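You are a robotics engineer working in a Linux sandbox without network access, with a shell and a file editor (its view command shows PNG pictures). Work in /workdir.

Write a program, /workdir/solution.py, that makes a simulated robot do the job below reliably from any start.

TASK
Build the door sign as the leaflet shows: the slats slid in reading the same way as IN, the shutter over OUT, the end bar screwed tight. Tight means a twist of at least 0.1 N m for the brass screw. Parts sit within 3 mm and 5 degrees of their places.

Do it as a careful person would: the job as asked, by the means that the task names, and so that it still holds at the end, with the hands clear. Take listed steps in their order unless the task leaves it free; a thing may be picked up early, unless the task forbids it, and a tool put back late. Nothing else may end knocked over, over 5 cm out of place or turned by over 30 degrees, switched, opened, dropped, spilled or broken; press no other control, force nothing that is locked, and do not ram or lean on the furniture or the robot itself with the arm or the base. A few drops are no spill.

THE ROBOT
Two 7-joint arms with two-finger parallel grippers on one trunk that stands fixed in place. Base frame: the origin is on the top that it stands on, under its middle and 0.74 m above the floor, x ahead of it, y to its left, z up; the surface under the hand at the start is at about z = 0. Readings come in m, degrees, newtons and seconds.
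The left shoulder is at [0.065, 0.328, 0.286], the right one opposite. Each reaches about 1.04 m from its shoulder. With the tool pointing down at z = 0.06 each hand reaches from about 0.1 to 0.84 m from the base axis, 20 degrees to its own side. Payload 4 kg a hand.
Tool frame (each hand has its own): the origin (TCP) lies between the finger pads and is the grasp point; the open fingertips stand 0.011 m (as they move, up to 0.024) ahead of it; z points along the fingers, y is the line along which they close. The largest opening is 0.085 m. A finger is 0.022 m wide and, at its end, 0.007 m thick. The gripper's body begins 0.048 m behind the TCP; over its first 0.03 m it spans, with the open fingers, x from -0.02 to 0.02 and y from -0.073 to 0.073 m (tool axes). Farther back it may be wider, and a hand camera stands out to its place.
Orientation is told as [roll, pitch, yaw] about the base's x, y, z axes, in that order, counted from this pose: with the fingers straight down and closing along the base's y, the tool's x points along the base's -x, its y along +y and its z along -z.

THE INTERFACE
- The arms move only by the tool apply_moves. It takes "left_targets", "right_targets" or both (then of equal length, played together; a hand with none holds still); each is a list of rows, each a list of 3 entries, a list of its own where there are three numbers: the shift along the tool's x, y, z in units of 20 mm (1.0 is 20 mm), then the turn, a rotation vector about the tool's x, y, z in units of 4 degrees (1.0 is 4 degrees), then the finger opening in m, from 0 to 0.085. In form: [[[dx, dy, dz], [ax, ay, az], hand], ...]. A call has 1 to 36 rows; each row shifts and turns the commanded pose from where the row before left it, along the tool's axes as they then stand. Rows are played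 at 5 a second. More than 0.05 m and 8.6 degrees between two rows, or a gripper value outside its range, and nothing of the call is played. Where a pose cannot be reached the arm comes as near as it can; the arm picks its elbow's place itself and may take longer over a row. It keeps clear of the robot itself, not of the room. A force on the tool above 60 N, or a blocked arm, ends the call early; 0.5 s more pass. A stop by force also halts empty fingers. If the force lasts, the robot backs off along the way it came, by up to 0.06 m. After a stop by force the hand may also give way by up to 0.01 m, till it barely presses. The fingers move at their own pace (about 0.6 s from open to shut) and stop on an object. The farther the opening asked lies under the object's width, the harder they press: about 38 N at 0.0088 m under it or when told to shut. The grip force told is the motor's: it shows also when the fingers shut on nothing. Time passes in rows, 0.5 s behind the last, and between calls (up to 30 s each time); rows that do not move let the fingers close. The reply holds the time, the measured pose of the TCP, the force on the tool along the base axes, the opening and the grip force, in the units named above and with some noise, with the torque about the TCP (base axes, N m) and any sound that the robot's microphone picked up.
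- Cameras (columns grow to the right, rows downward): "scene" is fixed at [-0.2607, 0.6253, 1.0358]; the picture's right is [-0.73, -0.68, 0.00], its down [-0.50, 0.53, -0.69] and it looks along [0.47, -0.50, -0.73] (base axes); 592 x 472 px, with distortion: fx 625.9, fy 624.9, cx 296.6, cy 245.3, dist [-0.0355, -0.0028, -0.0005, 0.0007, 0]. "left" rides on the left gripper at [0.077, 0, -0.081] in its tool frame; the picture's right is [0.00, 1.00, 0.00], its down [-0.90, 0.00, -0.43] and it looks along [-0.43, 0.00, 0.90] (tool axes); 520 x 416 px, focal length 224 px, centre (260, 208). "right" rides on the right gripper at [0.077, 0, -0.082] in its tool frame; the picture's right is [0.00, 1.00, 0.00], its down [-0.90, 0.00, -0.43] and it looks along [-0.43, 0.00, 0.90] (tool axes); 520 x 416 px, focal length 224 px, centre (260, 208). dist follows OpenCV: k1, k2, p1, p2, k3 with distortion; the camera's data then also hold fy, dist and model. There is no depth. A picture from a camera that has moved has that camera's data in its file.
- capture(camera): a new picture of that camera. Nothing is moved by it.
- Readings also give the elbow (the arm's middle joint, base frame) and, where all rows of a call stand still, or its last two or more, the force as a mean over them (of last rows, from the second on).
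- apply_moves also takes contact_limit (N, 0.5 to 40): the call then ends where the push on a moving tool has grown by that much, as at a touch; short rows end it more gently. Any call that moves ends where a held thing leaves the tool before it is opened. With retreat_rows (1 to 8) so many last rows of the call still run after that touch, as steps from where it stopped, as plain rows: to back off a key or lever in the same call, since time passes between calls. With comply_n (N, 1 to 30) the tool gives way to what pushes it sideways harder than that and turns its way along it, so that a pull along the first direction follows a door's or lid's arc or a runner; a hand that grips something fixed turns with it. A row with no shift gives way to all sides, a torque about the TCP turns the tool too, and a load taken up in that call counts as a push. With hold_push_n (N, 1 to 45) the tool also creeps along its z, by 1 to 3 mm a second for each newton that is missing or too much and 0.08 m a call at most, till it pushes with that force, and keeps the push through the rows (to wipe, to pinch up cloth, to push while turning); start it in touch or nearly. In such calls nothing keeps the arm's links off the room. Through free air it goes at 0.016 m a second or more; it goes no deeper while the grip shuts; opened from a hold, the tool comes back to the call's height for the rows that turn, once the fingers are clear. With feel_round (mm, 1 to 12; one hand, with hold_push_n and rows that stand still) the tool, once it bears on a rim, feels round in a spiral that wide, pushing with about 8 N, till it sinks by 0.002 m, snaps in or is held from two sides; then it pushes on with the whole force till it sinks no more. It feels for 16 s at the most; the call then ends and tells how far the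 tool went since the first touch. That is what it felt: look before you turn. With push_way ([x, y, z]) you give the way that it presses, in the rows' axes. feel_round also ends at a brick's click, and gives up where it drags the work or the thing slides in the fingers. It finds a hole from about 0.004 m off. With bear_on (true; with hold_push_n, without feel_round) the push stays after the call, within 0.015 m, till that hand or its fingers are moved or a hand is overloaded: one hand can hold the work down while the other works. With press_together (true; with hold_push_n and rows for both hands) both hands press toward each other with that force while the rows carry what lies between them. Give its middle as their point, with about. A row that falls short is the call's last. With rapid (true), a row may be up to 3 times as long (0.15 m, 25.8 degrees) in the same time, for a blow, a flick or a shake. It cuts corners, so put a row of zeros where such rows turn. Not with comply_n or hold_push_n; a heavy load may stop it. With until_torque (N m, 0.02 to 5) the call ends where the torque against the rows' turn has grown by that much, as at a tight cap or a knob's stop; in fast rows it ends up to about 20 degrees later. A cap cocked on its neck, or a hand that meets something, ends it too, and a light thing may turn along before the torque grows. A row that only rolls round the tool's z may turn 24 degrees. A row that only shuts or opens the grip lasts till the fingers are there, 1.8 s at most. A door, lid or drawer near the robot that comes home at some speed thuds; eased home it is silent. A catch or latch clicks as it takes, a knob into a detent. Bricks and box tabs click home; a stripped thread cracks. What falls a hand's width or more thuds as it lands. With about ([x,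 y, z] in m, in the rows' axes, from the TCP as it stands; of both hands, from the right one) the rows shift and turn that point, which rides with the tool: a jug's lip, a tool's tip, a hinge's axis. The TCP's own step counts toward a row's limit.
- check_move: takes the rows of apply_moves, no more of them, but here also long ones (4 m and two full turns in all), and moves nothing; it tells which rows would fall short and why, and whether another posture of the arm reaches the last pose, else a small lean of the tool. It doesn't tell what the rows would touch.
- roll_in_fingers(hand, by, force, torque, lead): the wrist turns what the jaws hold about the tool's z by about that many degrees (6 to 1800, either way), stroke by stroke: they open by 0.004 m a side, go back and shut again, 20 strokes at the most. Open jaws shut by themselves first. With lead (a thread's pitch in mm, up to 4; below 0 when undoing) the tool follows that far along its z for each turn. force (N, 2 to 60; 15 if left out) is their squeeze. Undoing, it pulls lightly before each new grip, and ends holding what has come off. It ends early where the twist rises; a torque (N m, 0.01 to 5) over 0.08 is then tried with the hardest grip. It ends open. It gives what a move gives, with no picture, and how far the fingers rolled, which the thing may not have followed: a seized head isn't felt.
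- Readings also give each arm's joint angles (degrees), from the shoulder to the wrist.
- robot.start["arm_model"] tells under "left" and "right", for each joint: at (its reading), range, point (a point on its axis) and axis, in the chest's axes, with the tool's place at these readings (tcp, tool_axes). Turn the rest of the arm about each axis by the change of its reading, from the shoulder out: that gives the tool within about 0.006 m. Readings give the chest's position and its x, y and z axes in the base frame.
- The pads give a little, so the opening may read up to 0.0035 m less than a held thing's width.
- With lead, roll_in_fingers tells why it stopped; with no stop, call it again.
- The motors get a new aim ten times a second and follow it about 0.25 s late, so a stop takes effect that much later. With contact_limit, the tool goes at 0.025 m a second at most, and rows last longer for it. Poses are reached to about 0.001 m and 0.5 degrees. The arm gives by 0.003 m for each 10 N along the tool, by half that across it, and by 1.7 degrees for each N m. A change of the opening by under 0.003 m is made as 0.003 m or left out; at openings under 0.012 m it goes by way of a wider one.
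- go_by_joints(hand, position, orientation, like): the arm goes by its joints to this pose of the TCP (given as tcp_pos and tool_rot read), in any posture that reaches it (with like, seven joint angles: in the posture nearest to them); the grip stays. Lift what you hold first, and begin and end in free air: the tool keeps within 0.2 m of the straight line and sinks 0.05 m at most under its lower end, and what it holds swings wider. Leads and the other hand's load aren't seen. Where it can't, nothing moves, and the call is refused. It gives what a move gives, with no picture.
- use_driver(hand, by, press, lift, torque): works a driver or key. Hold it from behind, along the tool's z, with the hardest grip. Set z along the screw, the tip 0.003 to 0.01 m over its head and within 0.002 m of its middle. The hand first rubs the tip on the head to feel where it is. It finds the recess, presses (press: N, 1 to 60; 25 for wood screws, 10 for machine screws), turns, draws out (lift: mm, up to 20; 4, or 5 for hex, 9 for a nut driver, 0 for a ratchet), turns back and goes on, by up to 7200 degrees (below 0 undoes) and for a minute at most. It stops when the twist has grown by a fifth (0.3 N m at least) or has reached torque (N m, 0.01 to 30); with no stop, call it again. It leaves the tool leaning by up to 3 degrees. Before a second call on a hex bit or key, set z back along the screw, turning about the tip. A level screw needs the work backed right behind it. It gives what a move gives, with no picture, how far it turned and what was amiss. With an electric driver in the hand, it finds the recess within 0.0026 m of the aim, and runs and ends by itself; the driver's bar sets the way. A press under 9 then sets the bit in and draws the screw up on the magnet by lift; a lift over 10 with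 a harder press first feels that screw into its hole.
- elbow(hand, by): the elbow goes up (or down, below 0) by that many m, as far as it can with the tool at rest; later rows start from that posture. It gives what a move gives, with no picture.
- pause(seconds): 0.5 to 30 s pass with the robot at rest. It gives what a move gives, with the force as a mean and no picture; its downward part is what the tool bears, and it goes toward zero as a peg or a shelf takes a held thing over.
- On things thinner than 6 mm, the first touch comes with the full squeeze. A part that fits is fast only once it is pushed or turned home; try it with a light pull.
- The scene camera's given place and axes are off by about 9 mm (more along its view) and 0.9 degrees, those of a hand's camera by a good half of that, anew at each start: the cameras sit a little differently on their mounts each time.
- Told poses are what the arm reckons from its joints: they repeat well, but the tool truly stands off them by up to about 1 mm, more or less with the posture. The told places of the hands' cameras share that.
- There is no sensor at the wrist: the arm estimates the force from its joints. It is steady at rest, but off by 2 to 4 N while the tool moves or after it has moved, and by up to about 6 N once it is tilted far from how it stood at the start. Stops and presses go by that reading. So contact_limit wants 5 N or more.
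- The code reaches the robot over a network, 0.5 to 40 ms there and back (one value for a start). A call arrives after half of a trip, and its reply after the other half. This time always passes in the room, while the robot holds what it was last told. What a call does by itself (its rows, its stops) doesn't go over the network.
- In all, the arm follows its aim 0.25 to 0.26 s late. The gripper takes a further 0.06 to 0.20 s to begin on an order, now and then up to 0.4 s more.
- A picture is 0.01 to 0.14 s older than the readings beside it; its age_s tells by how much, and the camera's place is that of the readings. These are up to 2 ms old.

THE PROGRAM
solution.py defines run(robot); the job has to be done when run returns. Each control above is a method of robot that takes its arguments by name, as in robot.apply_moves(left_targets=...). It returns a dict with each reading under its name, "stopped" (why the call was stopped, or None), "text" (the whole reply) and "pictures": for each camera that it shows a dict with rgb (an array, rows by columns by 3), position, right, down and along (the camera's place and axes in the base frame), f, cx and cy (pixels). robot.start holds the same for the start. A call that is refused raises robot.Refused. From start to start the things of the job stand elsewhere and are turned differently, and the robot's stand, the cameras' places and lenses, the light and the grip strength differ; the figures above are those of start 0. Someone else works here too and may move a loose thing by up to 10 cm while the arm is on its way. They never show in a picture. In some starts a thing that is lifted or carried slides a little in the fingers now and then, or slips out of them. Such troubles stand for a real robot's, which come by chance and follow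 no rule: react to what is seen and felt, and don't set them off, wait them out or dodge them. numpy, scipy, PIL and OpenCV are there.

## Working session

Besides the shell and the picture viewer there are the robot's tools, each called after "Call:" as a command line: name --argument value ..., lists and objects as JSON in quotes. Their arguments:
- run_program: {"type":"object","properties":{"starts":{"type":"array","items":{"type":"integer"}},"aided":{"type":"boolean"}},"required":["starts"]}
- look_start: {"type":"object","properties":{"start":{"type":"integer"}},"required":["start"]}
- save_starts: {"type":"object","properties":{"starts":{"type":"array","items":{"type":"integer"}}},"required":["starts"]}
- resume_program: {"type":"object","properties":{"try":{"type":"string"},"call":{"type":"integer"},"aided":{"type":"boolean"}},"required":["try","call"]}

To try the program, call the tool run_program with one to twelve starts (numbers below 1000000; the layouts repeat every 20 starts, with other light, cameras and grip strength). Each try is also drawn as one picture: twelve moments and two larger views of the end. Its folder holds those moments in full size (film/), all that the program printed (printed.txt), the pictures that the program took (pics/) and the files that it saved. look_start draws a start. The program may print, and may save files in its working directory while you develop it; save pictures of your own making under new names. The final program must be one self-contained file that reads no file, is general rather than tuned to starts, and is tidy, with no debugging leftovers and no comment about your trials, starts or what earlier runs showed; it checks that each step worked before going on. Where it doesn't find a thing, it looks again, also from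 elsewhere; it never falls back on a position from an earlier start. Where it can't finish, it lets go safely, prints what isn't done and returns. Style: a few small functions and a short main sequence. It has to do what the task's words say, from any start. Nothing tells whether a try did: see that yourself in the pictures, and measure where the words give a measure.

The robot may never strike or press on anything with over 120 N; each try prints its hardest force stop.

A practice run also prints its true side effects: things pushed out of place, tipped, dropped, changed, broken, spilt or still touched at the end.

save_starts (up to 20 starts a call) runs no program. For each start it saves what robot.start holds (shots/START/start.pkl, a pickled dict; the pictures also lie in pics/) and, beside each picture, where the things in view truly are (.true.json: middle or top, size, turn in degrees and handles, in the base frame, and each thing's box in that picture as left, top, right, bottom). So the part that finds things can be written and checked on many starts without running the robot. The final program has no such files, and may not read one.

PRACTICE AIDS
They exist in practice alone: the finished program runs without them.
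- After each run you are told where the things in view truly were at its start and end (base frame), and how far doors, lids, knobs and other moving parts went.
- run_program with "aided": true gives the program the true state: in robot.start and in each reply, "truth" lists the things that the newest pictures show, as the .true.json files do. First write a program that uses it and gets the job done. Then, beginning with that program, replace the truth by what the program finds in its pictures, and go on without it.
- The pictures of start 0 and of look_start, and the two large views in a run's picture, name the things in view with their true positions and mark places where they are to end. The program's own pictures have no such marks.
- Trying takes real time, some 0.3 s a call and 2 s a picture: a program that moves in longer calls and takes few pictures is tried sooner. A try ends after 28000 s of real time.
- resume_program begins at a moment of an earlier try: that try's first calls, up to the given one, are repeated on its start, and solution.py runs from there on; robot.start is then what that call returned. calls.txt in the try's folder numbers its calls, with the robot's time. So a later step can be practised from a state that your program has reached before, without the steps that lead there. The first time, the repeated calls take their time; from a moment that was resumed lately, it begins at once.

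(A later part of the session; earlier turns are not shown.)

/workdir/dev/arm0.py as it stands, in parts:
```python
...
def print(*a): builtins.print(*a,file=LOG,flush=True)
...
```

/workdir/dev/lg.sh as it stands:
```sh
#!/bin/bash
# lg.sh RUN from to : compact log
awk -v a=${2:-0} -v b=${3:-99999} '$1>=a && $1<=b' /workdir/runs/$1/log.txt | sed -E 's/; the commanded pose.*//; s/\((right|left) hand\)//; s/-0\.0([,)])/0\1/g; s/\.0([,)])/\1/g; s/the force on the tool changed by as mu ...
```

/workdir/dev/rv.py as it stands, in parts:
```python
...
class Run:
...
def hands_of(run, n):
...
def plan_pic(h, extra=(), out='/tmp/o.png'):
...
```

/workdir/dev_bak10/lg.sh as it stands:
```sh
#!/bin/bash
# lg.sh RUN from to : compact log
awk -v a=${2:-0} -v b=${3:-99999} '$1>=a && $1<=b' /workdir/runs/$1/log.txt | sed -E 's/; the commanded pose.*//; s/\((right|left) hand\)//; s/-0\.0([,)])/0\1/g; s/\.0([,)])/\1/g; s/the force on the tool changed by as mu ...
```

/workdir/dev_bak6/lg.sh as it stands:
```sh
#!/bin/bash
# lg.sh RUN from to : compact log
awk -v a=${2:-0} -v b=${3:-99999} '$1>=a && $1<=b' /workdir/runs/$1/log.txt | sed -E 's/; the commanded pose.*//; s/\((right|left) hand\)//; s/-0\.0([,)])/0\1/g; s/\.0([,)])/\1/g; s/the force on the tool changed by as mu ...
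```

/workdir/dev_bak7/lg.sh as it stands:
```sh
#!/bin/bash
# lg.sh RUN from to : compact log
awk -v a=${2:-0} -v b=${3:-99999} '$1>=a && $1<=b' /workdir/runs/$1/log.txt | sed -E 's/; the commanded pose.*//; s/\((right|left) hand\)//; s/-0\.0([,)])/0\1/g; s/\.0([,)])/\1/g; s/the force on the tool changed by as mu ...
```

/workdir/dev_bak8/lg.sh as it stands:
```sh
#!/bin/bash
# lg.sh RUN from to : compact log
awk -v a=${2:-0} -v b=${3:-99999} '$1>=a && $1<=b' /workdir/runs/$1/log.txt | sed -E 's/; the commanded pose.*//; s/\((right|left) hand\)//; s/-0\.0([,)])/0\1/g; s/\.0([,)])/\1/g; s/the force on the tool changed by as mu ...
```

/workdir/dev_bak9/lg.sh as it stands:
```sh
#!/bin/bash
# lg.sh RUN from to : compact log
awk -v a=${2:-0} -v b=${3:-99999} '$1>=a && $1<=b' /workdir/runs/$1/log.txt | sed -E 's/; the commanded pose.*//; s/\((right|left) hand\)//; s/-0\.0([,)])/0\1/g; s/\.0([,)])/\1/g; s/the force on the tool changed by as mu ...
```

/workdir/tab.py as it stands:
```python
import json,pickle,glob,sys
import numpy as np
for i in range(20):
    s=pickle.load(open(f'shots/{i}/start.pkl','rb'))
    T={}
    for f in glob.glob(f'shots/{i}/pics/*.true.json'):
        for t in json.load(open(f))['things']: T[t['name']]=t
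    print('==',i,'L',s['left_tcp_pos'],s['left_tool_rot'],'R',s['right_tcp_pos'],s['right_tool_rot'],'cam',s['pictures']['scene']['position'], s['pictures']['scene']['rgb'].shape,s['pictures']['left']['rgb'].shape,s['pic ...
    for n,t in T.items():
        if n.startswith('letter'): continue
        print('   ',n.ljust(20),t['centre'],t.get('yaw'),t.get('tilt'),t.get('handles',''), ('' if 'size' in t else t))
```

```bash
cd /workdir; cat dev/rv.py; cat dev/ed.py; cat dev/build.sh; df -h /workdir | tail -1; free -m
```

```text
import pickle,glob,sys,types,json,os
sys.path.insert(0,'/workdir')
from src import *
np.set_printoptions(suppress=True,precision=1,linewidth=200)
NAMES={'board':'door sign board','screw':'brass screw','screwdriver':'cross screwdriver'}
class Run:
    def __init__(s,name):
        s.dir='/workdir/runs/'+name; s.V=pickle.load(open(s.dir+'/views.pkl','rb'))
        s.files=[f for f in sorted(glob.glob(s.dir+'/pics/*.png'),key=lambda f:int(os.path.basename(f).split('_')[0])) if not os.path.basename(f).startswith('000_')]
        s.files=s.files[-len(s.V):]
        s.index={v['n']:i for i,v in enumerate(s.V)}
    def __getitem__(s,n):
        d=s.V[s.index[n]]; f=s.files[s.index[n]]; assert d['side'] in f
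        j=json.load(open(f[:-4]+'.json')); j=j.get('camera',j) if isinstance(j.get('camera'),dict) else j
        j['rgb']=cv2.imread(f)[...,::-1].copy()
        a=types.SimpleNamespace(pose=d['pose'],width=d['width'],mount=d['mount'],lever=d['lever'],held=d['held'],side=d['side'],load=d['load'] and [t for t in things() if t.name==d['load']][0])
        v=View(a,j); v.raw=j['rgb']; v.d=d; v.n=n; v.poses=d['poses']; v.truth=d['truth']; return v
def true(v,th):
    t=v.truth.get(NAMES.get(th.name,th.name))
    return None if t is None else frame(*t['centre'][:2],max(t['foot_top_z'][0],0),t['yaw']+(90 if th.name=='end bar' else 0))
def draw(v,solids,pose,k=2,span=3,im=None):
    im=cv2.resize(v.raw[...,::-1],None,fx=k,fy=k,interpolation=cv2.INTER_CUBIC) if im is None else im
    pts,nr=outline(v,solids,pose)
    for u in v.project(moved(pose,pts)): cv2.circle(im,tuple(int(x) for x in np.round((u+.5)*k-.5)),0,(0,0,255),-1)
    pts,nr,seen=edges(v,types.SimpleNamespace(solids=solids,marks=()),pose,span); k_=~np.isnan(seen); pts,nr,seen=pts[k_],nr[k_],seen[k_]; u=v.project(moved(pose,pts)); u=u+nr*(seen-(u*nr).sum(1))[:,None]
    for x in u: cv2.circle(im,tuple(int(y) for y in np.round((x+.5)*k-.5)),0,(0,255,0),-1)
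    return im
def sheet(ims,cols,out='/tmp/o.png'):
    h=max(i.shape[0] for i in ims); w=max(i.shape[1] for i in ims); rows=-(-len(ims)//cols); S=np.zeros((rows*h,cols*w,3),np.uint8)
    for k,i in enumerate(ims): S[k//cols*h:k//cols*h+i.shape[0],k%cols*w:k%cols*w+i.shape[1]]=i
    cv2.imwrite(out,S)
def label(im,t):
    im=np.ascontiguousarray(im); cv2.putText(im,str(t),(4,16),0,.55,(0,255,255),2); return im
def hands_of(run, n):
    R=Run(run); start=int(run.split('start')[1].split('_')[0])
    first=pickle.load(open('/workdir/shots/%d/start.pkl'%(start%20),'rb'))
    h=Hands(types.SimpleNamespace(start=first))
    k=next((i for i,v in enumerate(R.V) if v['poses']['screw'] is not None),len(R.V))
    for t in h.things:
        t.pose=R.V[k]['poses'][t.name] if k<len(R.V) else frame(*R.V[-1]['truth'][NAMES.get(t.name,t.name)]['centre'][:2],0,R.V[-1]['truth'][NAMES.get(t.name,t.name)]['yaw']+90*(t.name=='end bar'))
    h.arms=[a for a in h.arms if a.polar(h.board.pose)[0]<.85]
    views=[R[v['n']] for v in R.V[:k] if v['side'] in [a.side for a in h.arms]]
    h.bench=Bench(views,h.things,h.arms)
    last=[v for v in R.V if v['n']<=n][-1]
    if last['poses']['screw'] is not None:
        for t in h.things: t.pose=last['poses'][t.name]; t.fitted=t.pose is None
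    return h
def plan_pic(h, extra=(), out='/tmp/o.png'):
    b=h.bench; im=np.dstack([255*(b.low>0)]*3).astype(np.uint8); im[b.tall<0]=(0,0,160); im=cv2.resize(im,None,fx=3,fy=3,interpolation=0)
    px=lambda p:np.round(b.cells(np.array(p))*3).astype(np.int32)
    for t in h.things:
        if t.pose is not None:
            cv2.polylines(im,[cv2.convexHull(px(moved(t.pose,t.box())))],True,(255,0,0),2); cv2.putText(im,t.name[:4],tuple(px(t.pose[:3,3]).tolist()),0,.4,(0,128,0),1)
    for p in moved(h.board.pose,LANE): cv2.circle(im,tuple(px(p).tolist()),1,(0,160,255),-1)
    for a in h.arms:
        for r in (.05,.25,.71): cv2.circle(im,tuple(px([*a.base,0]).tolist()),int(r/b.STEP*3),(200,0,200),1)
    for P in extra: cv2.polylines(im,[cv2.convexHull(px(moved(P,h.board.box())))],True,(0,200,0),1); cv2.circle(im,tuple(px(moved(P,[.2,0,0])).tolist()),4,(0,200,0),-1)
    im=im[::-1]; cv2.imwrite(out,im[100:950,100:950]); return im
if __name__=='__main__':
    R=Run(sys.argv[1]); k=float(sys.argv[2]); ns=[int(a) for a in sys.argv[3:]]
    sheet([label(cv2.resize(R[n].raw[...,::-1],None,fx=k,fy=k,interpolation=cv2.INTER_CUBIC if k>1 else cv2.INTER_AREA),n) for n in ns],min(len(ns),max(1,int(1600/(520*k)))))
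def sub(path, old, new, count=1):
    path='/workdir/dev/'+path; s=open(path).read(); assert old in s, (path, old[:60]); open(path,'w').write(s.replace(old,new,count))
def between(path, a, b, new):
    path='/workdir/dev/'+path; s=open(path).read(); i=s.index(a); j=s.index(b,i) if b else len(s); open(path,'w').write(s[:i]+new+s[j:])
P1,P2,P3,P4,P5='p1_arm.py','p2_see.py','p3_bench.py','p4_hands.py','p5_job.py'
#!/bin/bash
cd /workdir; cat dev/p[0-9]_*.py > src.py; cat src.py > solution.py; for h in "$@"; do cat dev/$h.py >> solution.py; done; python -m py_compile solution.py
/dev/vda        252G  4.8G   77G   6% /
               total        used        free      shared  buff/cache   available
Mem:            3984         374        3439          13         413        3609
Swap:              0           0           0
```

```bash
cd /workdir; grep -n "tighten" runs/064_start107/log.txt | head; W=170 dev/lg.sh 064_start107 0 9999 | awk '/tighten/{f=1} f' | grep -v -E "follow|hole" | head -70; tail -20 runs/064_start107/printed.txt; ls runs/064_start107 runs/064_start107/film
```

```text
193: 433  801  tighten  screwdriver
433 801 tighten screwdriver
433 801 bring screwdriver None
433 801 shift screwdriver [710] -> [1.167,R,(-45,0,27.5,0),(566.1,-321.5,0,0)] 
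433 801 pick R screwdriver (-45,0,27.5,0)
451 831 locate [v451] screwdriver [0.229, 0.214] 0.13 OK (228.1,213.5,0,158.3) true(-2.2,-2.5,15,-0.3) tilt0
451 831 confirm v451 screwdriver OK s0.61 (227.9,213.6,0,158.2) true(-2.3,-2.5,15,-0.2) tilt0
453 833 confirm v453 screwdriver OK s0.61 (228.5,213.3,0,158.3) true(-1.7,-2.5,15,-0.3) tilt0
456 836 confirm v456 screwdriver OK s0.59 (228.1,213.9,0,158.3) true(-2.2,-2.1,15,-0.3) tilt1
456 836 close_on R screwdriver (-45,0,27.5,0) OK w33.2 f27.6
456 836 pick OK 
456 836 lay R (566.1,-321.5,0,0)
456 836 carry R (521,-321.5,26.5,0)
456 836 route [[-0.16, -28, 0, 22.774, 0.0],True]
468 860 carry OK 
472 865 bring -> [R,(119.3,-3,134.7,-132.0 p-32)] 
472 865 bring screwdriver None
472 865 pick L screwdriver (-78.6,0,23.4,0.0 p55)
486 887 locate [v486] screwdriver [0.566, -0.322] 0.13 OK (567.6,-321.9,0,-0.3) true(-0.7,0.9,15,0.3) tilt0
486 887 confirm v486 screwdriver OK s0.81 (567.6,-321.9,0,-0.3) true(-0.6,0.9,15,0.3) tilt0
488 889 confirm v488 screwdriver OK s0.72 (566.8,-321.8,0,-0.3) true(0.2,0.8,15,0.3) tilt0
491 892 confirm v491 screwdriver OK s0.69 (566.6,-322.2,0,-0.1) true(0.4,0.2,16,0.1) tilt1
491 892 close_on L screwdriver (-78.6,0,23.4,0.0 p55) OK w33.6 f27.7
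491 892 pick OK 
491 892 carry L (128.9,-99.6,181.9,-5.8 p-32)
491 892 route [[0, 0, 0, -4.682, 0.0],True]
495 901 carry OK 
496 901 confirm v496 board OK s0.78 (205.2,39.5,0,-128.9) true(0,2.4,12,-0.1) tilt0
496 901 steady L v496 OK [[0.5, 0.53], [-1.25, 0.2], [1.25, 0.92], [1.75, 0.3], [0, 0.61]] true(0.8,-0.1,18,70.0 p81) tilt 87
496 901 bring -> [L,(146.2,10.4,102,123.0 p-87)] 
496 901 drive L (146.2,10.4,102,123.0 p-87)
496 901 gauge_tip L (146.2,10.4,102,123.0 p-87)
499 906 touch l [-0.7, 0, 8.5] tip 158.9 w33.6
501 907 gauge_tip OK 
504 911 stroke L (163.1,-16.4,0,-53.9)
506 916 touch l [-0.4, -0.2, 4.0] tip 186.8 w33.6
532 942 stroke OK 
532 942 drive OK 
532 942 lay L (566.6,-322.2,0,-0.1)
532 942 carry L (488,-322,24.3,0.1 p54)
532 942 route [[0.1, -8, 0, 14.045, 0.0],True]
539 955 carry OK 
548 967 inspect 0.07 0 -> v548 na(-18.9,35.4,22,0) ho(-19.1,0,22,0) sh(-59.6,-36,27,180) en(70,0.3,18,-90) sc(70,0.3,17,-13)
548 967 feel 0.037
551 972 touch l [-0.4, -0.3, 8.1] tip 30.1 w0.0
552 973 feel -> 0.03008 
552 973 push_home shutter -0.03575 0.012
565 992 inspect -0.0203 -0.03575 -> v565 na(-18.9,35.4,22,0) ho(-19.1,0,22,0) sh(-60.3,-36.8,27,180) en(70,0.3,18,-90) sc(70,0.3,17,-13)
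565 992 put_back screwdriver
565 992 shift screwdriver [(228.1,213.9,0,158.3)] -> [1.337,R,(-60,0,27.5,0),(228.1,213.9,0,158.3)] 
565 992 pick R screwdriver (-60,0,27.5,0)
582 1019 locate [v582] screwdriver [0.567, -0.322] 0.13 OK (566.2,-321.9,0,-0.1) true(0.8,-0.1,15,0.1) tilt0
582 1019 confirm v582 screwdriver OK s0.75 (566.1,-321.9,0,-0.2) true(0.9,-0.1,15,0.2) tilt0
584 1021 confirm v584 screwdriver OK s0.62 (565.2,-321.7,0,0.1) true(1.8,-0.3,15,-0.1) tilt0
587 1024 confirm v587 screwdriver OK s0.57 (564.9,-322.3,0,0.2) true(2.1,0.3,15,-0.2) tilt1
587 1024 close_on R screwdriver (-60,0,27.5,0) OK w33.6 f28.3
587 1024 pick OK 
587 1024 lay R (228.1,213.9,0,158.3)
587 1024 carry R (283.3,191.9,27.4,158.3)
587 1024 route [[-0.16, -28, 0, 23.093, 0.0],True]
599 1048 carry OK 
601 1050 touch r [0.7, -0.2, 5.3] tip 9.8 w33.2
603 1053 shift screwdriver [(228.1,213.9,0,158.3)] -> [1.975,R,(-60,0,27.5,0),(228.1,213.9,0,158.3)] 
606 1055 locate [v606] screwdriver [0.228, 0.214] 0.13 NO (228.1,213.9,0,158.3) true(-2.6,-1.2,15,-0.3) tilt0
606 1055 find screwdriver
617 1067 locate [v610,v613,v617] screwdriver [0.228, 0.214] 0.25 0.22 True OK (232.1,211.3,0,157.3) true(2,-2.1,15,0.7) tilt0
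617 1067 shift screwdriver [(228.1,213.9,0,158.3)] -> [1.846,R,(-60,0,27.5,0),(228.1,213.9,0,158.3)] 
622 1078 locate [v622] screwdriver [0.232, 0.211] 0.13 NO (232.1,211.3,0,157.3) true(2,-2.1,15,0.7) tilt0
622 1078 find screwdriver
634 1091 locate [v626,v630,v634] screwdriver [0.232, 0.211] 0.25 0.22 True OK (231.7,211.4,0,157.3) true(1.6,-2.1,15,0.7) tilt0
634 1091 shift screwdriver [(228.1,213.9,0,158.3)] -> [1.856,R,(-60,0,27.5,0),(228.1,213.9,0,158.3)] 
Stopped: the screwdriver is not back in its place. Not done: put the screwdriver back
runs/064_start107:
calls.txt
film
film.png
log.txt
pics
printed.txt
solution.py
views.pkl

runs/064_start107/film:
00_0s.png
01_41s.png
02_75s.png
03_125s.png
04_210s.png
05_291s.png
06_402s.png
07_555s.png
08_744s.png
09_919s.png
10_1076s.png
11_1232s.png
```

```bash
cd /workdir; cat > /tmp/a.py <<'E'
import sys; sys.path.insert(0,'/workdir/dev')
from rv import *
h=hands_of('064_start107',456)
im=plan_pic(h)
R=Run('064_start107')
t=R.V[20]['truth']
for k,v in t.items(): print(k, v.get('centre'), v.get('size'), v.get('yaw'))
E
python3 /tmp/a.py
```

```text
door sign board [0.207, 0.039, 0.012] [0.23, 0.124, 0.024] -128.0
name slat [0.408, 0.035, 0.006] [0.159, 0.031, 0.011] -92.0
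hours slat [0.355, -0.053, 0.006] [0.159, 0.031, 0.011] -90.0
shutter [0.463, -0.299, 0.011] [0.079, 0.031, 0.021] -94.0
end bar [0.159, -0.2, 0.008] [0.017, 0.112, 0.016] 15.0
brass screw [0.329, -0.178, 0.004] [0.011, 0.011, 0.026] 157.0
leaflet [0.582, -0.03, 0.133] [0.42, 0.193, 0.265] -90.0
screw holder [0.368, -0.235, 0.009] [0.04, 0.04, 0.017] -90.0
light switch rocker [0.686, -0.4, 0.553] None None
mug [0.6, -0.41, 0.048] [0.116, 0.078, 0.095] 130.0
letter c [0.391, 0.301, 0.008] [0.043, 0.054, 0.016] -104.0
cross screwdriver [0.231, 0.215, 0.015] [0.204, 0.034, 0.031] 158.0
letter e [0.383, 0.38, 0.008] [0.038, 0.054, 0.016] -84.0
letter i [0.391, 0.46, 0.008] [0.013, 0.054, 0.016] -110.0
letter a [0.383, 0.54, 0.008] [0.05, 0.054, 0.016] -80.0
insulating tape [0.61, 0.41, 0.01] [0.062, 0.062, 0.019] 90.0
name board [0.248, 0.58, 0.013] [0.47, 0.14, 0.025] -90.0
letter m [0.391, 0.62, 0.008] [0.052, 0.054, 0.016] -95.0
letter d [0.391, 0.78, 0.008] [0.044, 0.054, 0.016] -102.0
```

View /tmp/o.png

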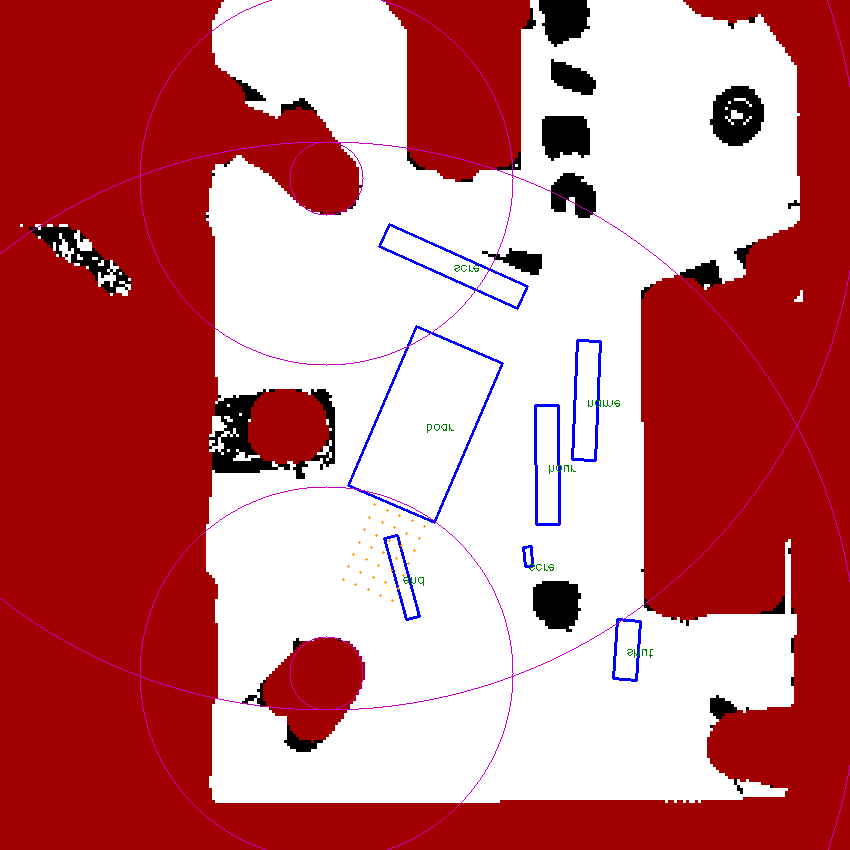

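View /workdir/runs/064_start107/film/00_0s.png

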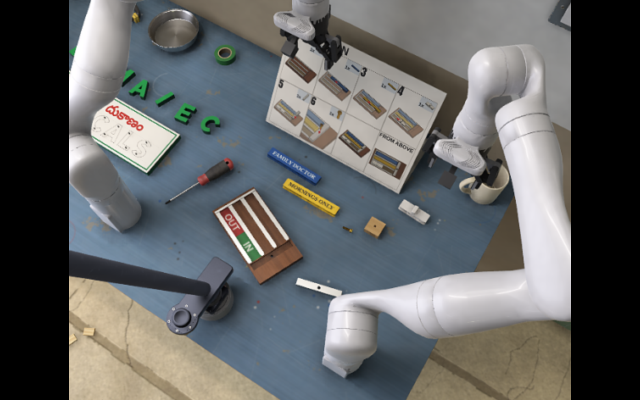

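```bash
cd /workdir; sed -n 455,470p runs/064_start107/calls.txt | cut -c1-300; python3 tab.py 2>/dev/null | head -40
```

```text
455 836.3 s apply_moves
456 836.3 s capture
457 838.7 s apply_moves
458 840.7 s apply_moves
459 842.6 s apply_moves
460 844.7 s apply_moves
461 846.6 s apply_moves
462 848.5 s apply_moves
463 850.4 s apply_moves
464 852.4 s apply_moves
465 854.3 s apply_moves
466 856.2 s apply_moves
467 858.1 s apply_moves
468 860.2 s apply_moves
469 861.2 s apply_moves
470 862.9 s apply_moves
== 0 L [0.3626, 0.2823, 0.3278] [0.1, 0.0, -0.1] R [0.4443, -0.1181, 0.2448] [0.0, 0.0, 0.0] cam [-0.2607  0.6253  1.0358] (472, 592, 3) (416, 520, 3) 224.2 224.2 [-0.0002, -0.0001, 0.2858]
    door sign board      [0.21, 0.083, 0.012] -88.0 0  
    name slat            [0.468, 0.16, 0.006] -90.0 0  
    hours slat           [0.373, 0.062, 0.006] 118.0 0  
    shutter              [0.34, -0.152, 0.011] 117.0 0  
    end bar              [0.478, -0.025, 0.008] 7.0 0  
    brass screw          [0.382, 0.208, 0.004] 147.0 82  
    screw holder         [0.418, -0.135, 0.009] -90.0 0  
    leaflet              [0.632, 0.07, 0.133] -90.0 0  
    cross screwdriver    [0.218, 0.29, 0.015] -156.0 0 [[0.27, 0.313, 0.015]] 
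    mug                  [0.65, -0.31, 0.048] 130.0 0 [[0.616, -0.269, 0.056]] 
== 1 L [0.5434, -0.0034, 0.3484] [-0.1, 0.0, 0.2] R [0.1702, -0.6622, 0.3249] [0.0, 0.0, 0.0] cam [-0.1817 -1.5211  0.8526] (472, 592, 3) (416, 520, 3) 224.2 224.2 [0.0, 0.0, 0.2858]
    door sign board      [0.157, -0.571, 0.012] 113.0 0  
    name slat            [0.436, -0.445, 0.006] -104.0 0  
    hours slat           [0.306, -0.578, 0.006] -82.0 0  
    shutter              [0.432, -0.586, 0.011] -5.0 0  
    end bar              [0.325, -0.424, 0.008] 134.0 0  
    brass screw          [0.398, -0.844, 0.004] -90.0 82  
    steel parts dish     [0.64, 0.08, 0.021] 90.0 0  
    insulating tape      [0.66, -0.09, 0.01] 90.0 0  
    screw holder         [0.418, -0.735, 0.009] -90.0 0  
    name board           [0.298, 0.08, 0.013] -90.0 0  
== 2 L [0.3896, 0.2446, 0.3222] [0.0, 0.0, 0.0] R [0.446, -0.1153, 0.2444] [0.0, -0.1, -0.1] cam [-0.6059 -0.3712  0.7914] (472, 592, 3) (416, 520, 3) 224.2 224.2 [-0.0, 0.0002, 0.2857]
    door sign board      [0.196, 0.098, 0.012] 43.0 0  
    name slat            [0.377, -0.029, 0.006] -132.0 0  
    hours slat           [0.328, 0.067, 0.006] -146.0 0  
    shutter              [0.08, -0.117, 0.011] -76.0 0  
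    end bar              [0.204, -0.158, 0.008] -121.0 0  
    brass screw          [0.008, -0.08, 0.004] 68.0 82  
    leaflet              [0.425, -0.185, 0.133] -135.0 0  
    cross screwdriver    [0.351, 0.273, 0.015] 121.0 0 [[0.38, 0.224, 0.015]] 
    screw holder         [0.129, -0.179, 0.009] -135.0 0  
    insulating tape      [0.757, 0.106, 0.01] 45.0 0  
== 3 L [0.4492, 0.3057, 0.2654] [0.0, 0.0, 0.0] R [0.4304, -0.1622, 0.3311] [0.0, 0.0, 0.0] cam [-0.1481  0.4718  0.8062] (472, 592, 3) (416, 520, 3) 224.2 224.2 [0.0, -0.0001, 0.2858]
    door sign board      [0.171, 0.112, 0.012] -99.0 0  
    name slat            [0.422, 0.196, 0.006] -89.0 0  
    hours slat           [0.323, 0.123, 0.006] -89.0 0  
    shutter              [0.401, -0.046, 0.011] 158.0 0  
    end bar              [0.282, -0.24, 0.008] -100.0 0  
    brass screw          [0.324, -0.079, 0.004] -169.0 82  
```

```bash
cd /workdir; for r in runs/064_*; do echo $r; grep -E "shift screwdriver|bring -> .*p-|lay . .*" $r/log.txt | cut -c1-150 | sed 's/  */ /g' | head -8; done
```

```text
runs/064_start100
 341 514 bring -> [R,(66.4,-2.1,41.9,-150.0 p-32)] 
 353 530 bring -> [R,(74.5,2.6,49.3,-150.0 p-82)] 
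 491 872 bring -> [R,(149.6,26.2,102.0,-147.0 p-87)] 
runs/064_start101
 245 380 bring -> [R,(65.9,0.0,41.9,180.0 p-32)] 
 257 395 bring -> [R,(70.0,5.1,49.3,-90.0 p-82)] 
 387 696 bring -> [R,(129.2,16.5,102.0,18.0 p-87)] 
runs/064_start102
 308 502 bring -> [R,(70.0,-5.1,49.3,90.0 p-82)] 
 466 899 bring -> [R,(129.3,16.7,102.0,17.8 p-87)] 
 482 927 bring -> [R,(129.2,16.5,102.0,18.0 p-87)] 
runs/064_start106
 586 833 bring -> [R,(74.5,2.6,49.3,-150.0 p-82)] 
 597 845 bring -> [R,(74.5,2.6,49.3,-150.0 p-82)] 
 738 1192 bring -> [R,(151.4,20.6,102.0,-177.0 p-87)] 
runs/064_start107
 331 536 bring -> [L,(74.5,-2.6,49.3,150.0 p-82)] 
 472 865 bring -> [R,(119.3,-3.0,134.7,-132.0 p-32)] 
 496 901 bring -> [L,(146.2,10.4,102.0,123.0 p-87)] 
runs/064_start109
 265 413 bring -> [R,(70.0,-5.1,49.3,90.0 p-82)] 
 281 437 bring -> [R,(70.0,-5.1,49.3,90.0 p-82)] 
 421 828 bring -> [R,(160.8,44.7,134.7,48.4 p-32)] 
 464 892 bring -> [R,(140.6,8.6,102.0,93.0 p-87)] 
runs/064_start110
 311 500 bring -> [L,(66.4,-2.1,41.9,-150.0 p-32)] 
 325 518 bring -> [L,(70.0,5.1,49.3,-90.0 p-82)] 
 460 866 bring -> [L,(139.4,31.4,102.0,-87.0 p-87)] 
runs/064_start114
 278 438 bring -> [R,(70.0,5.1,49.3,-90.0 p-82)] 
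 426 776 bring -> [L,(133.8,29.6,102.0,-57.0 p-87)] 
runs/064_start115
 262 413 bring -> [L,(70.0,5.1,49.3,-90.0 p-82)] 
 395 760 bring -> [R,(150.8,23.5,102.0,-162.0 p-87)] 
runs/064_start116
 261 421 bring -> [L,(74.5,2.6,49.3,-150.0 p-82)] 
 391 782 bring -> [L,(139.4,31.4,102.0,-87.0 p-87)] 
 516 940 bring -> [L,(133.8,29.6,102.0,-57.0 p-87)] 
 529 958 bring -> [L,(139.4,31.4,102.0,-87.0 p-87)] 
 621 1080 bring -> [L,(133.8,29.6,102.0,-57.0 p-87)] 
 634 1098 bring -> [L,(136.5,30.8,102.0,-72.0 p-87)] 
runs/064_start118
 373 570 bring -> [L,(66.4,-2.1,41.9,-150.0 p-32)] 
 386 586 bring -> [L,(74.5,2.6,49.3,-150.0 p-82)] 
 569 947 bring -> [R,(128.9,22.4,102.0,-12.0 p-87)] 
runs/064_start119
 259 416 bring -> [L,(70.0,-5.1,49.3,90.0 p-82)] 
 403 762 bring -> [R,(148.5,12.4,102.0,138.0 p-87)] 
```

```bash
cd /workdir; grep -n -B12 -A8 "upper arm" runs/064_start102/log.txt | sed -E 's/ +/ /g' | cut -c1-330; grep -c elbow runs/064_start102/log.txt; grep "elbow" runs/064_start102/log.txt | head -20
```

```text
199- 430 846 confirm v430 screwdriver -> True s0.67 (351.0,271.9,0.0,120.0) true(0.9,-0.5,15.0,1.0) tilt0
200- 433 850 confirm v433 screwdriver -> True s0.58 (351.4,271.0,0.0,119.9) true(2.4,0.2,15.0,0.1) tilt1
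201- 433 850 close_on L screwdriver (-45.0,0.0,27.5,180.0) -> True w33.3 f39.6
202- 433 850 pick -> True 
203- 433 850 lay L (344.1,251.7,0.0,150.0)
204- 433 850 carry L (382.4,229.7,28.2,-30.0)
205- 435 853 carry -> True 
206- 439 858 bring -> [L,(96.9,6.0,182.4,-162.0 p32)] 
207- 439 858 bring screwdriver None
208- 439 858 pick R screwdriver (-78.6,0.0,23.4,0.0 p55)
209- 446 873 elbow left [-75, -13, 12, 135, 3, 58, -95] 
210- 451 880 route [[0.05, 0.0, 0.0, 0.0, 0.0],False]
211: 454 887 ! r wanted (412.2,212.4,108.4,150.0 p55) at (369.6,149.2,147.6,90.5 p36) w60.0 stopped in row 5 (right hand): the arm was blocked (upper arm on something outside); the commanded pose is now the measured one 
212- 454 887 find screwdriver
213- 454 887 posture right [8, 49, -60, 107, 56, 20, -4]
214- 466 899 follow [v458,v462,v466] -> True s0.84 (134.0,131.1,0.0,-2.6) true(0.0,-0.1,12.0,-0.4) tilt0
215- 466 899 locate [v458,v462,v466] screwdriver [0.344, 0.252] 0.25 0.22 True -> True (343.4,251.9,0.0,149.6) true(0.4,0.1,15.0,0.4) tilt0
216- 466 899 pick -> False 
217- 466 899 bring -> [R,(129.3,16.7,102.0,17.8 p-87)] 
218- 466 899 bring screwdriver None
219- 466 899 pick R screwdriver (-78.6,0.0,23.4,0.0 p55)
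17
  69  118    elbow right [62, 31, -5, 101, 4, 48, 90] 
  78  129    elbow right [80, 34, 10, 103, -8, 44, -45] 
 200  336     elbow left [67, 33, -3, 117, 4, 30, 52] 
 286  469      elbow right [74, 37, 14, 107, -14, 38, 26] 
 296  487     elbow right [49, 50, -13, 86, -40, 54, 120] 
 325  527   elbow right [78, 38, 10, 97, -8, 46, -29] 
 339  559   elbow right [60, 43, -19, 98, 19, 42, 74] 
 346  578   elbow right [64, 42, -13, 98, 13, 41, 79] 
 364  657   elbow right [60, 43, -19, 98, 19, 42, 73] 
 371  676   elbow right [63, 42, -14, 98, 14, 41, 78] 
 383  718   elbow right [61, 43, -18, 98, 19, 42, 74] 
 399  758   elbow right [69, 42, -6, 98, 7, 41, 84] 
 418  830     elbow right [-41, -18, 36, 136, 12, 60, -110] 
 446  873     elbow left [-75, -13, 12, 135, 3, 58, -95] 
 470  912     elbow right [36, 43, -15, 95, -52, 23, 93] 
 588 1072    elbow right [-51, -16, 30, 135, 9, 59, -105] 
 603 1092     elbow left [0, 32, -22, 128, 27, 25, 16] 
```

```bash
cd /workdir; cat > /tmp/a.py <<'E'
import sys; sys.path.insert(0,'/workdir/dev')
from rv import *
h=hands_of('064_start102',430)
im=plan_pic(h)
R=Run('064_start102')
t=R.V[20]['truth']
for k,v in t.items(): print(k, v.get('centre'), v.get('size'), v.get('yaw'))
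E
python3 /tmp/a.py; ls dev
```

```text
door sign board [0.142, 0.129, 0.012] [0.23, 0.124, 0.024] -2.0
name slat [0.377, -0.029, 0.006] [0.159, 0.031, 0.011] -132.0
hours slat [0.328, 0.067, 0.006] [0.159, 0.031, 0.011] -146.0
shutter [0.08, -0.117, 0.011] [0.079, 0.031, 0.021] -76.0
end bar [0.204, -0.158, 0.008] [0.017, 0.112, 0.016] -121.0
brass screw [0.008, -0.08, 0.004] [0.011, 0.011, 0.026] 68.0
leaflet [0.425, -0.185, 0.133] [0.42, 0.193, 0.265] -135.0
letter c [0.525, 0.183, 0.008] [0.043, 0.054, 0.016] -149.0
letter e [0.575, 0.245, 0.008] [0.038, 0.054, 0.016] -129.0
cross screwdriver [0.351, 0.273, 0.015] [0.204, 0.034, 0.031] 121.0
letter i [0.637, 0.296, 0.008] [0.013, 0.054, 0.016] -155.0
letter a [0.688, 0.358, 0.008] [0.05, 0.054, 0.016] -125.0
insulating tape [0.757, 0.106, 0.01] [0.062, 0.062, 0.019] 45.0
name board [0.621, 0.482, 0.013] [0.47, 0.14, 0.025] -135.0
letter m [0.75, 0.409, 0.008] [0.052, 0.054, 0.016] -140.0
screw holder [0.129, -0.179, 0.009] [0.04, 0.04, 0.017] -135.0
mug [0.17, -0.467, 0.048] [0.116, 0.078, 0.095] 85.0
arm0.py
base.py
build.sh
c0.npy
col.py
collect.py
data.py
ed.py
ex1.py
ex2.py
fit1.py
fit2.py
geo.py
grid.py
ink.npy
ink.txt
lg.sh
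log.py
mask.py
mk_ink.py
p1_arm.py
p2_see.py
p3_bench.py
p4_hands.py
p5_job.py
resume.json
resume.py
rv.py
st.sh
sum.sh
t_bench.py
t_cal.py
t_dim.py
t_draw.py
t_fing.py
t_fp.py
t_hole.py
t_read.py
t_screw.py
t_search.py
t_var.py
v1.npy
x1.py
x2.py
x3.py
x_drive.py
```

View /workdir/runs/064_start102/film.png

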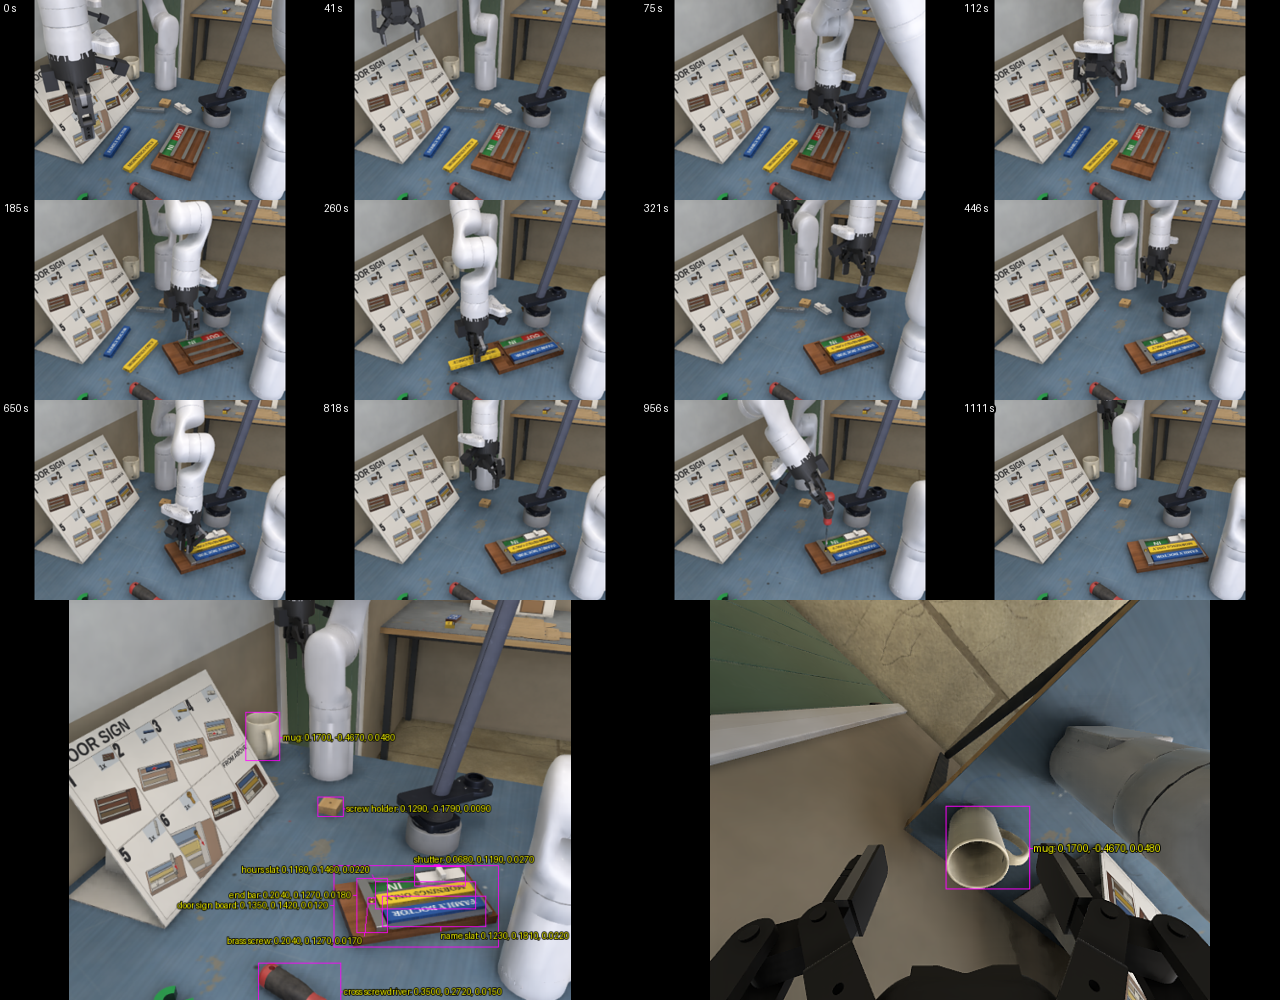

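```bash
cd /workdir; for r in 101 106; do echo == $r; W=190 dev/lg.sh 064_start$r | awk '/set_bar/{f=1} /stand_screw/{f=0} f' | grep -v -E "route|posture" | head -95; done
```

```text
== 101
177 291 set_bar end bar
177 291 lower_bar end bar
177 291 bring end bar [[(70,0,51.9,-90)],[(70,0,51.9,90)]] 0.0103
177 291 pick R end bar (0,0,36.2,0)
182 299 hole v182 [-0.23, 0.292]
182 299 hole v182 None
182 299 hole v182 None
182 299 locate [v182] end bar [0.325, -0.423] 0.13 OK (325.3,-423.4,0,44.4) true(-0.6,-0.3,8,179.6) tilt0
182 299 hole v182 [-0.608, 0.285]
182 299 confirm v182 end bar OK s0.91 (325.2,-423.4,0,44.4) true(-0.6,-0.3,8,179.6) tilt0
184 301 hole v184 [-0.768, 0.196]
184 301 confirm v184 end bar OK s0.87 (325,-423.3,0,44.5) true(-0.5,-0.5,8,179.5) tilt0
186 304 ! r wanted (325,-423.3,36.2,44.5) at (324.4,-423.6,39.3,44.4) w0.0 stopped in row 1 : the force on the tool passed its limit at 60 N (the readings are from after the stop)
187 305 close_on R end bar (0,0,36.2,0) NO w30.8 f0.0
188 306 find end bar
200 318 follow [v193,v196,v200] OK s0.76 (140.9,-600.7,0,24.1) true(1.3,0.2,12,-0.1) tilt0
200 318 locate [v193,v196,v200] end bar [0.325, -0.423] 0.25 0.22 True OK (331.8,-430.6,0,44.4) true(-0.1,-0.4,8,179.6) tilt0
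200 318 pick NO 
200 318 bring -> [R,(70.9,0.8,15.7,-89.9)] 
200 318 lower_bar end bar
200 318 bring end bar [[(70,0,51.9,-90)],[(70,0,51.9,90)]] 0.0103
200 318 pick R end bar (0,0,36.2,0)
206 329 hole v206 [0.054, 0.411]
206 329 hole v206 None
206 329 hole v206 None
206 329 locate [v206] end bar [0.332, -0.431] 0.13 OK (332.9,-430.8,0,44.3) true(-0.8,0.5,8,179.7) tilt0
206 329 hole v206 [-0.113, 0.407]
206 329 confirm v206 end bar OK s0.91 (332.9,-430.8,0,44.3) true(-0.8,0.5,8,179.7) tilt0
208 331 hole v208 [3.658, 0.242]
208 331 confirm v208 end bar OK s0.90 (332.4,-430.8,0,44.3) true(-0.5,0.1,8,179.7) tilt0
211 334 hole v211 [-0.682, 0.162]
211 334 confirm v211 end bar OK s0.68 (332.7,-430.7,0,44.4) true(-0.7,0.3,8,179.6) tilt0
211 334 close_on R end bar (0,0,36.2,0) OK w16.8 f25.9
211 334 pick OK 
211 334 carry R (223.1,-564,51.9,-65.9)
214 340 carry OK 
215 340 confirm v215 board OK s0.80 (141.6,-599.3,0,24.2) true(0.1,-0.8,12,-0.2) tilt0
215 340 hole v215 [-0.159, -1.436]
215 340 steady R v215 OK [[0, 0.98], [1, 0.18], [0.5, 0.95], [8, -0.13], [-1, 0.7]] true(-0.6,-0.1,8.6,-179.9) tilt 0
215 340 bring -> [R,(70,0,15.7,-90)] 
215 340 hole v211 [0.03, 0.323]
218 345 touch r [-0.4, -0.1, 0.5] tip 26.7 w16.8
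224 352 follow [v224] OK s0.87 (141.2,-600.2,0,24) true(0.8,-0.1,12,0) tilt0
224 352 inspect 0.07 0 -> v224 na(-21.3,35.8,22,0) ho(-21,-0.5,22,0) sh(-61,-36.3,27,-180) en(69.9,-0.5,18,91)
224 352 hole v224 [0.405, 0.055]
224 352 feel 0.04
228 360 touch r [0.3, 0, 3.5] tip 25.5 w0.0
229 361 feel -> 0.02548 
== 106
253 392 set_bar end bar
253 392 lower_bar end bar
253 392 bring end bar [[(70,0,51.9,-90)],[(70,0,51.9,90)]] 0.0103
253 392 pick R end bar (0,0,36.2,0)
255 394 hole v255 [2.206, 0.238]
255 394 hole v255 None
255 394 hole v255 None
255 394 locate [v255] end bar [0.421, -0.001] 0.13 OK (421.6,0.7,0,96.4) true(-1.7,0.7,8,-179.4) tilt0
255 394 hole v255 [2.327, 0.239]
255 394 confirm v255 end bar OK s0.89 (421.6,0.7,0,96.4) true(-1.7,0.7,8,-179.4) tilt0
257 396 hole v257 [0.102, 0.074]
257 396 confirm v257 end bar OK s0.88 (421.9,0.5,0,96.5) true(-1.4,1,8,-179.5) tilt0
260 399 hole v260 [3.692, -0.038]
260 399 confirm v260 end bar OK s0.73 (421.5,0.6,0,96.5) true(-1.4,1.6,8,-179.5) tilt1
260 399 close_on R end bar (0,0,36.2,0) OK w16.8 f19.9
260 399 pick OK 
260 399 carry R (293,18,51.9,32.8)
262 402 ! r wanted (293,18,61.5,32.8) at (351.7,15.1,60.1,63) w0.0 stopped in row 5 : the held thing left the tool
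263 403 find end bar
275 414 follow [v267,v271,v275] OK s0.71 (242.1,95.2,0,-56.7) true(3.2,-1,12,-0.3) tilt0
275 414 locate [v267,v271,v275] end bar [0.352, 0.015] 0.25 0.22 True OK (423.4,-1.3,0,76.2) true(-1,1.2,9,179.8) tilt90
275 414 carry NO 
275 414 bring -> [R,(70,0,15.7,90)] 
275 414 lower_bar end bar
275 414 bring end bar [[(70,0,51.9,-90)],[(70,0,51.9,90)]] 0.0103
275 414 pick R end bar (0,0,36.2,0)
279 422 hole v279 None
279 422 hole v279 None
279 422 hole v279 None
279 422 locate [v279] end bar [0.423, -0.001] 0.13 OK (422.6,-2.1,0,76.2) true(0,0.6,9,179.8) tilt90
279 422 hole v279 None
279 422 confirm v279 end bar OK s0.95 (422.6,-2.2,0,76.2) true(0,0.6,9,179.8) tilt90
281 423 hole v281 None
281 423 confirm v281 end bar OK s0.93 (422.8,-2.6,0,76.2) true(0.4,0.9,9,179.8) tilt90
284 426 hole v284 None
284 426 confirm v284 end bar OK s0.96 (423.5,-3.3,0,76.2) true(0.9,1.8,9,178.8) tilt90
284 426 close_on R end bar (0,0,36.2,0) OK w15.9 f19.6
284 426 pick OK 
284 426 carry R (291.5,20,51.9,33.3)
286 430 carry OK 
287 430 confirm v287 board OK s0.84 (243.6,92.5,0,-57.4) true(0.1,-0.7,12,0.4) tilt0
287 430 hole v287 [-0.162, 1.797]
287 430 steady R v287 OK [[0.25, 0.94], [-1.75, 0.32], [-7, 0.47], [-5.25, 0.15], [0.25, 0.95]] true(1.3,-0.7,8.3,-128.1) tilt 90
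287 430 bring -> [R,(70,0,15.7,90)] 
287 430 hole v284 None
287 430 roll_over R end bar
287 430 carry R (245.1,-116.3,36.4,30)
289 433 carry OK 
294 446 find end bar
304 455 follow [v297,v301,v304] OK s0.72 (242.4,99,0,-57.3) true(6.2,-3.2,12,0.3) tilt0
304 455 locate [v297,v301,v304] end bar [0.245, -0.116] 0.25 0.22 True OK (252.5,-124,0,30.1) true(-1.5,-1.5,9,179.9) tilt90
304 455 lower_bar end bar
304 455 bring end bar [[(70,0,51.9,-90)],[(70,0,51.9,90)]] 0.0103
304 455 pick L end bar (0,0,36.2,0)
318 480 hole v318 None
318 480 hole v318 None
318 480 hole v318 None
318 480 locate [v318] end bar [0.253, -0.124] 0.13 OK (251.4,-125.4,0,30) true(0.2,-0.9,9,180) tilt90
318 480 hole v318 None
318 480 confirm v318 end bar OK s0.94 (251.4,-125.4,0,30) true(0.2,-0.9,9,180) tilt90
320 481 hole v320 None
320 481 confirm v320 end bar OK s0.91 (251.1,-125.5,0,30.1) true(0.5,-0.9,9,179.9) tilt90
323 485 hole v323 None
323 485 confirm v323 end bar OK s0.80 (250.9,-125.9,0,29.8) true(0.9,-0.7,9,-179.8) tilt89
323 485 close_on L end bar (0,0,36.2,0) OK w15.9 f19.7
323 485 pick OK 
323 485 carry L (291,23.2,51.9,32.7)
324 486 ! l wanted (251.1,-125.5,62,30.1) at (251.3,-125.4,62.4,29.9) w0.0 stopped in row 5 : the held thing left the tool
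325 487 find end bar
338 501 follow [v330,v334,v338] OK s0.63 (243,95.1,0,-57.3) true(2.6,-1.6,12,0.3) tilt0
338 501 locate [v330,v334,v338] end bar [0.251, -0.125] 0.25 0.22 True OK (268.8,-150.4,0,29.8) true(-1.5,-1,8,0.2) tilt180
338 501 carry NO 
338 501 bring -> [L,(70,0,15.7,90)] 
338 501 lower_bar end bar
338 501 bring end bar [[(70,0,51.9,-90)],[(70,0,51.9,90)]] 0.0103
338 501 pick L end bar (0,0,36.2,180)
342 510 elbow left [59, 38, -13, 86, 10, 58, 25] 
344 512 hole v344 [-2.675, 0.487]
344 512 hole v344 None
344 512 hole v344 None
344 512 locate [v344] end bar [0.269, -0.15] 0.13 OK (267.4,-151.7,0,29.8) true(0.4,-0.6,8,0.2) tilt180
344 512 hole v344 [-2.696, 0.489]
344 512 confirm v344 end bar OK s0.93 (267.4,-151.7,0,29.8) true(0.4,-0.6,8,0.2) tilt180
346 514 hole v346 [-4.397, 0.349]
346 514 confirm v346 end bar OK s0.89 (266.6,-151.9,0,29.7) true(1.1,-0.8,8,0.3) tilt180
349 518 ! l wanted (266.6,-151.9,36.2,-150.3) at (267.3,-152.2,38.9,-150.3) w0.0 stopped in row 2 : the held thing left the tool
350 519 close_on L end bar (0,0,36.2,180) NO w30.9 f0.0
351 521 find end bar
364 535 follow [v356,v360,v364] OK s0.58 (242.8,96.4,0,-57.5) true(3.8,-2.2,12,0.5) tilt0
364 535 locate [v356,v360,v364] end bar [0.267, -0.152] 0.25 0.22 True OK (270,-152.1,0,29.6) true(-1.8,-1.1,8,-0.6) tilt180
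364 535 pick NO 
364 535 bring -> [L,(71.2,-0.3,15.7,90.2)] 
364 535 lower_bar end bar
364 535 bring end bar [[(70,0,51.9,-90)],[(70,0,51.9,90)]] 0.0103
364 535 pick L end bar (0,0,36.2,0)
```

```bash
cd /workdir; grep -h "close_on . end bar" runs/06[0-4]*/log.txt runs/05*/log.txt | sed -E 's/ +/ /g' | awk '{print $7,$9,$10,$11}' | sort | uniq -c | sort -k2 | awk '{print}' | head -80
```

```text
(no output)
```

```bash
cd /workdir; grep -h -E "close_on +. end bar" runs/06[0-4]*/log.txt runs/05*/log.txt /dev/null | wc -l;  grep -E "close_on +. end bar" runs/06[0-4]*/log.txt runs/05*/log.txt | sed -E 's/ +/ /g; s/runs\///; s/\/log.txt//; s/close_on//; s/end bar//' | awk '{print $1,$4,$5,$7,$8,$9}' | column -c 200 | head -60; python3 dev/rv.py 064_start101 1.5 184 211
```

```text
150bash: column: command not found
```

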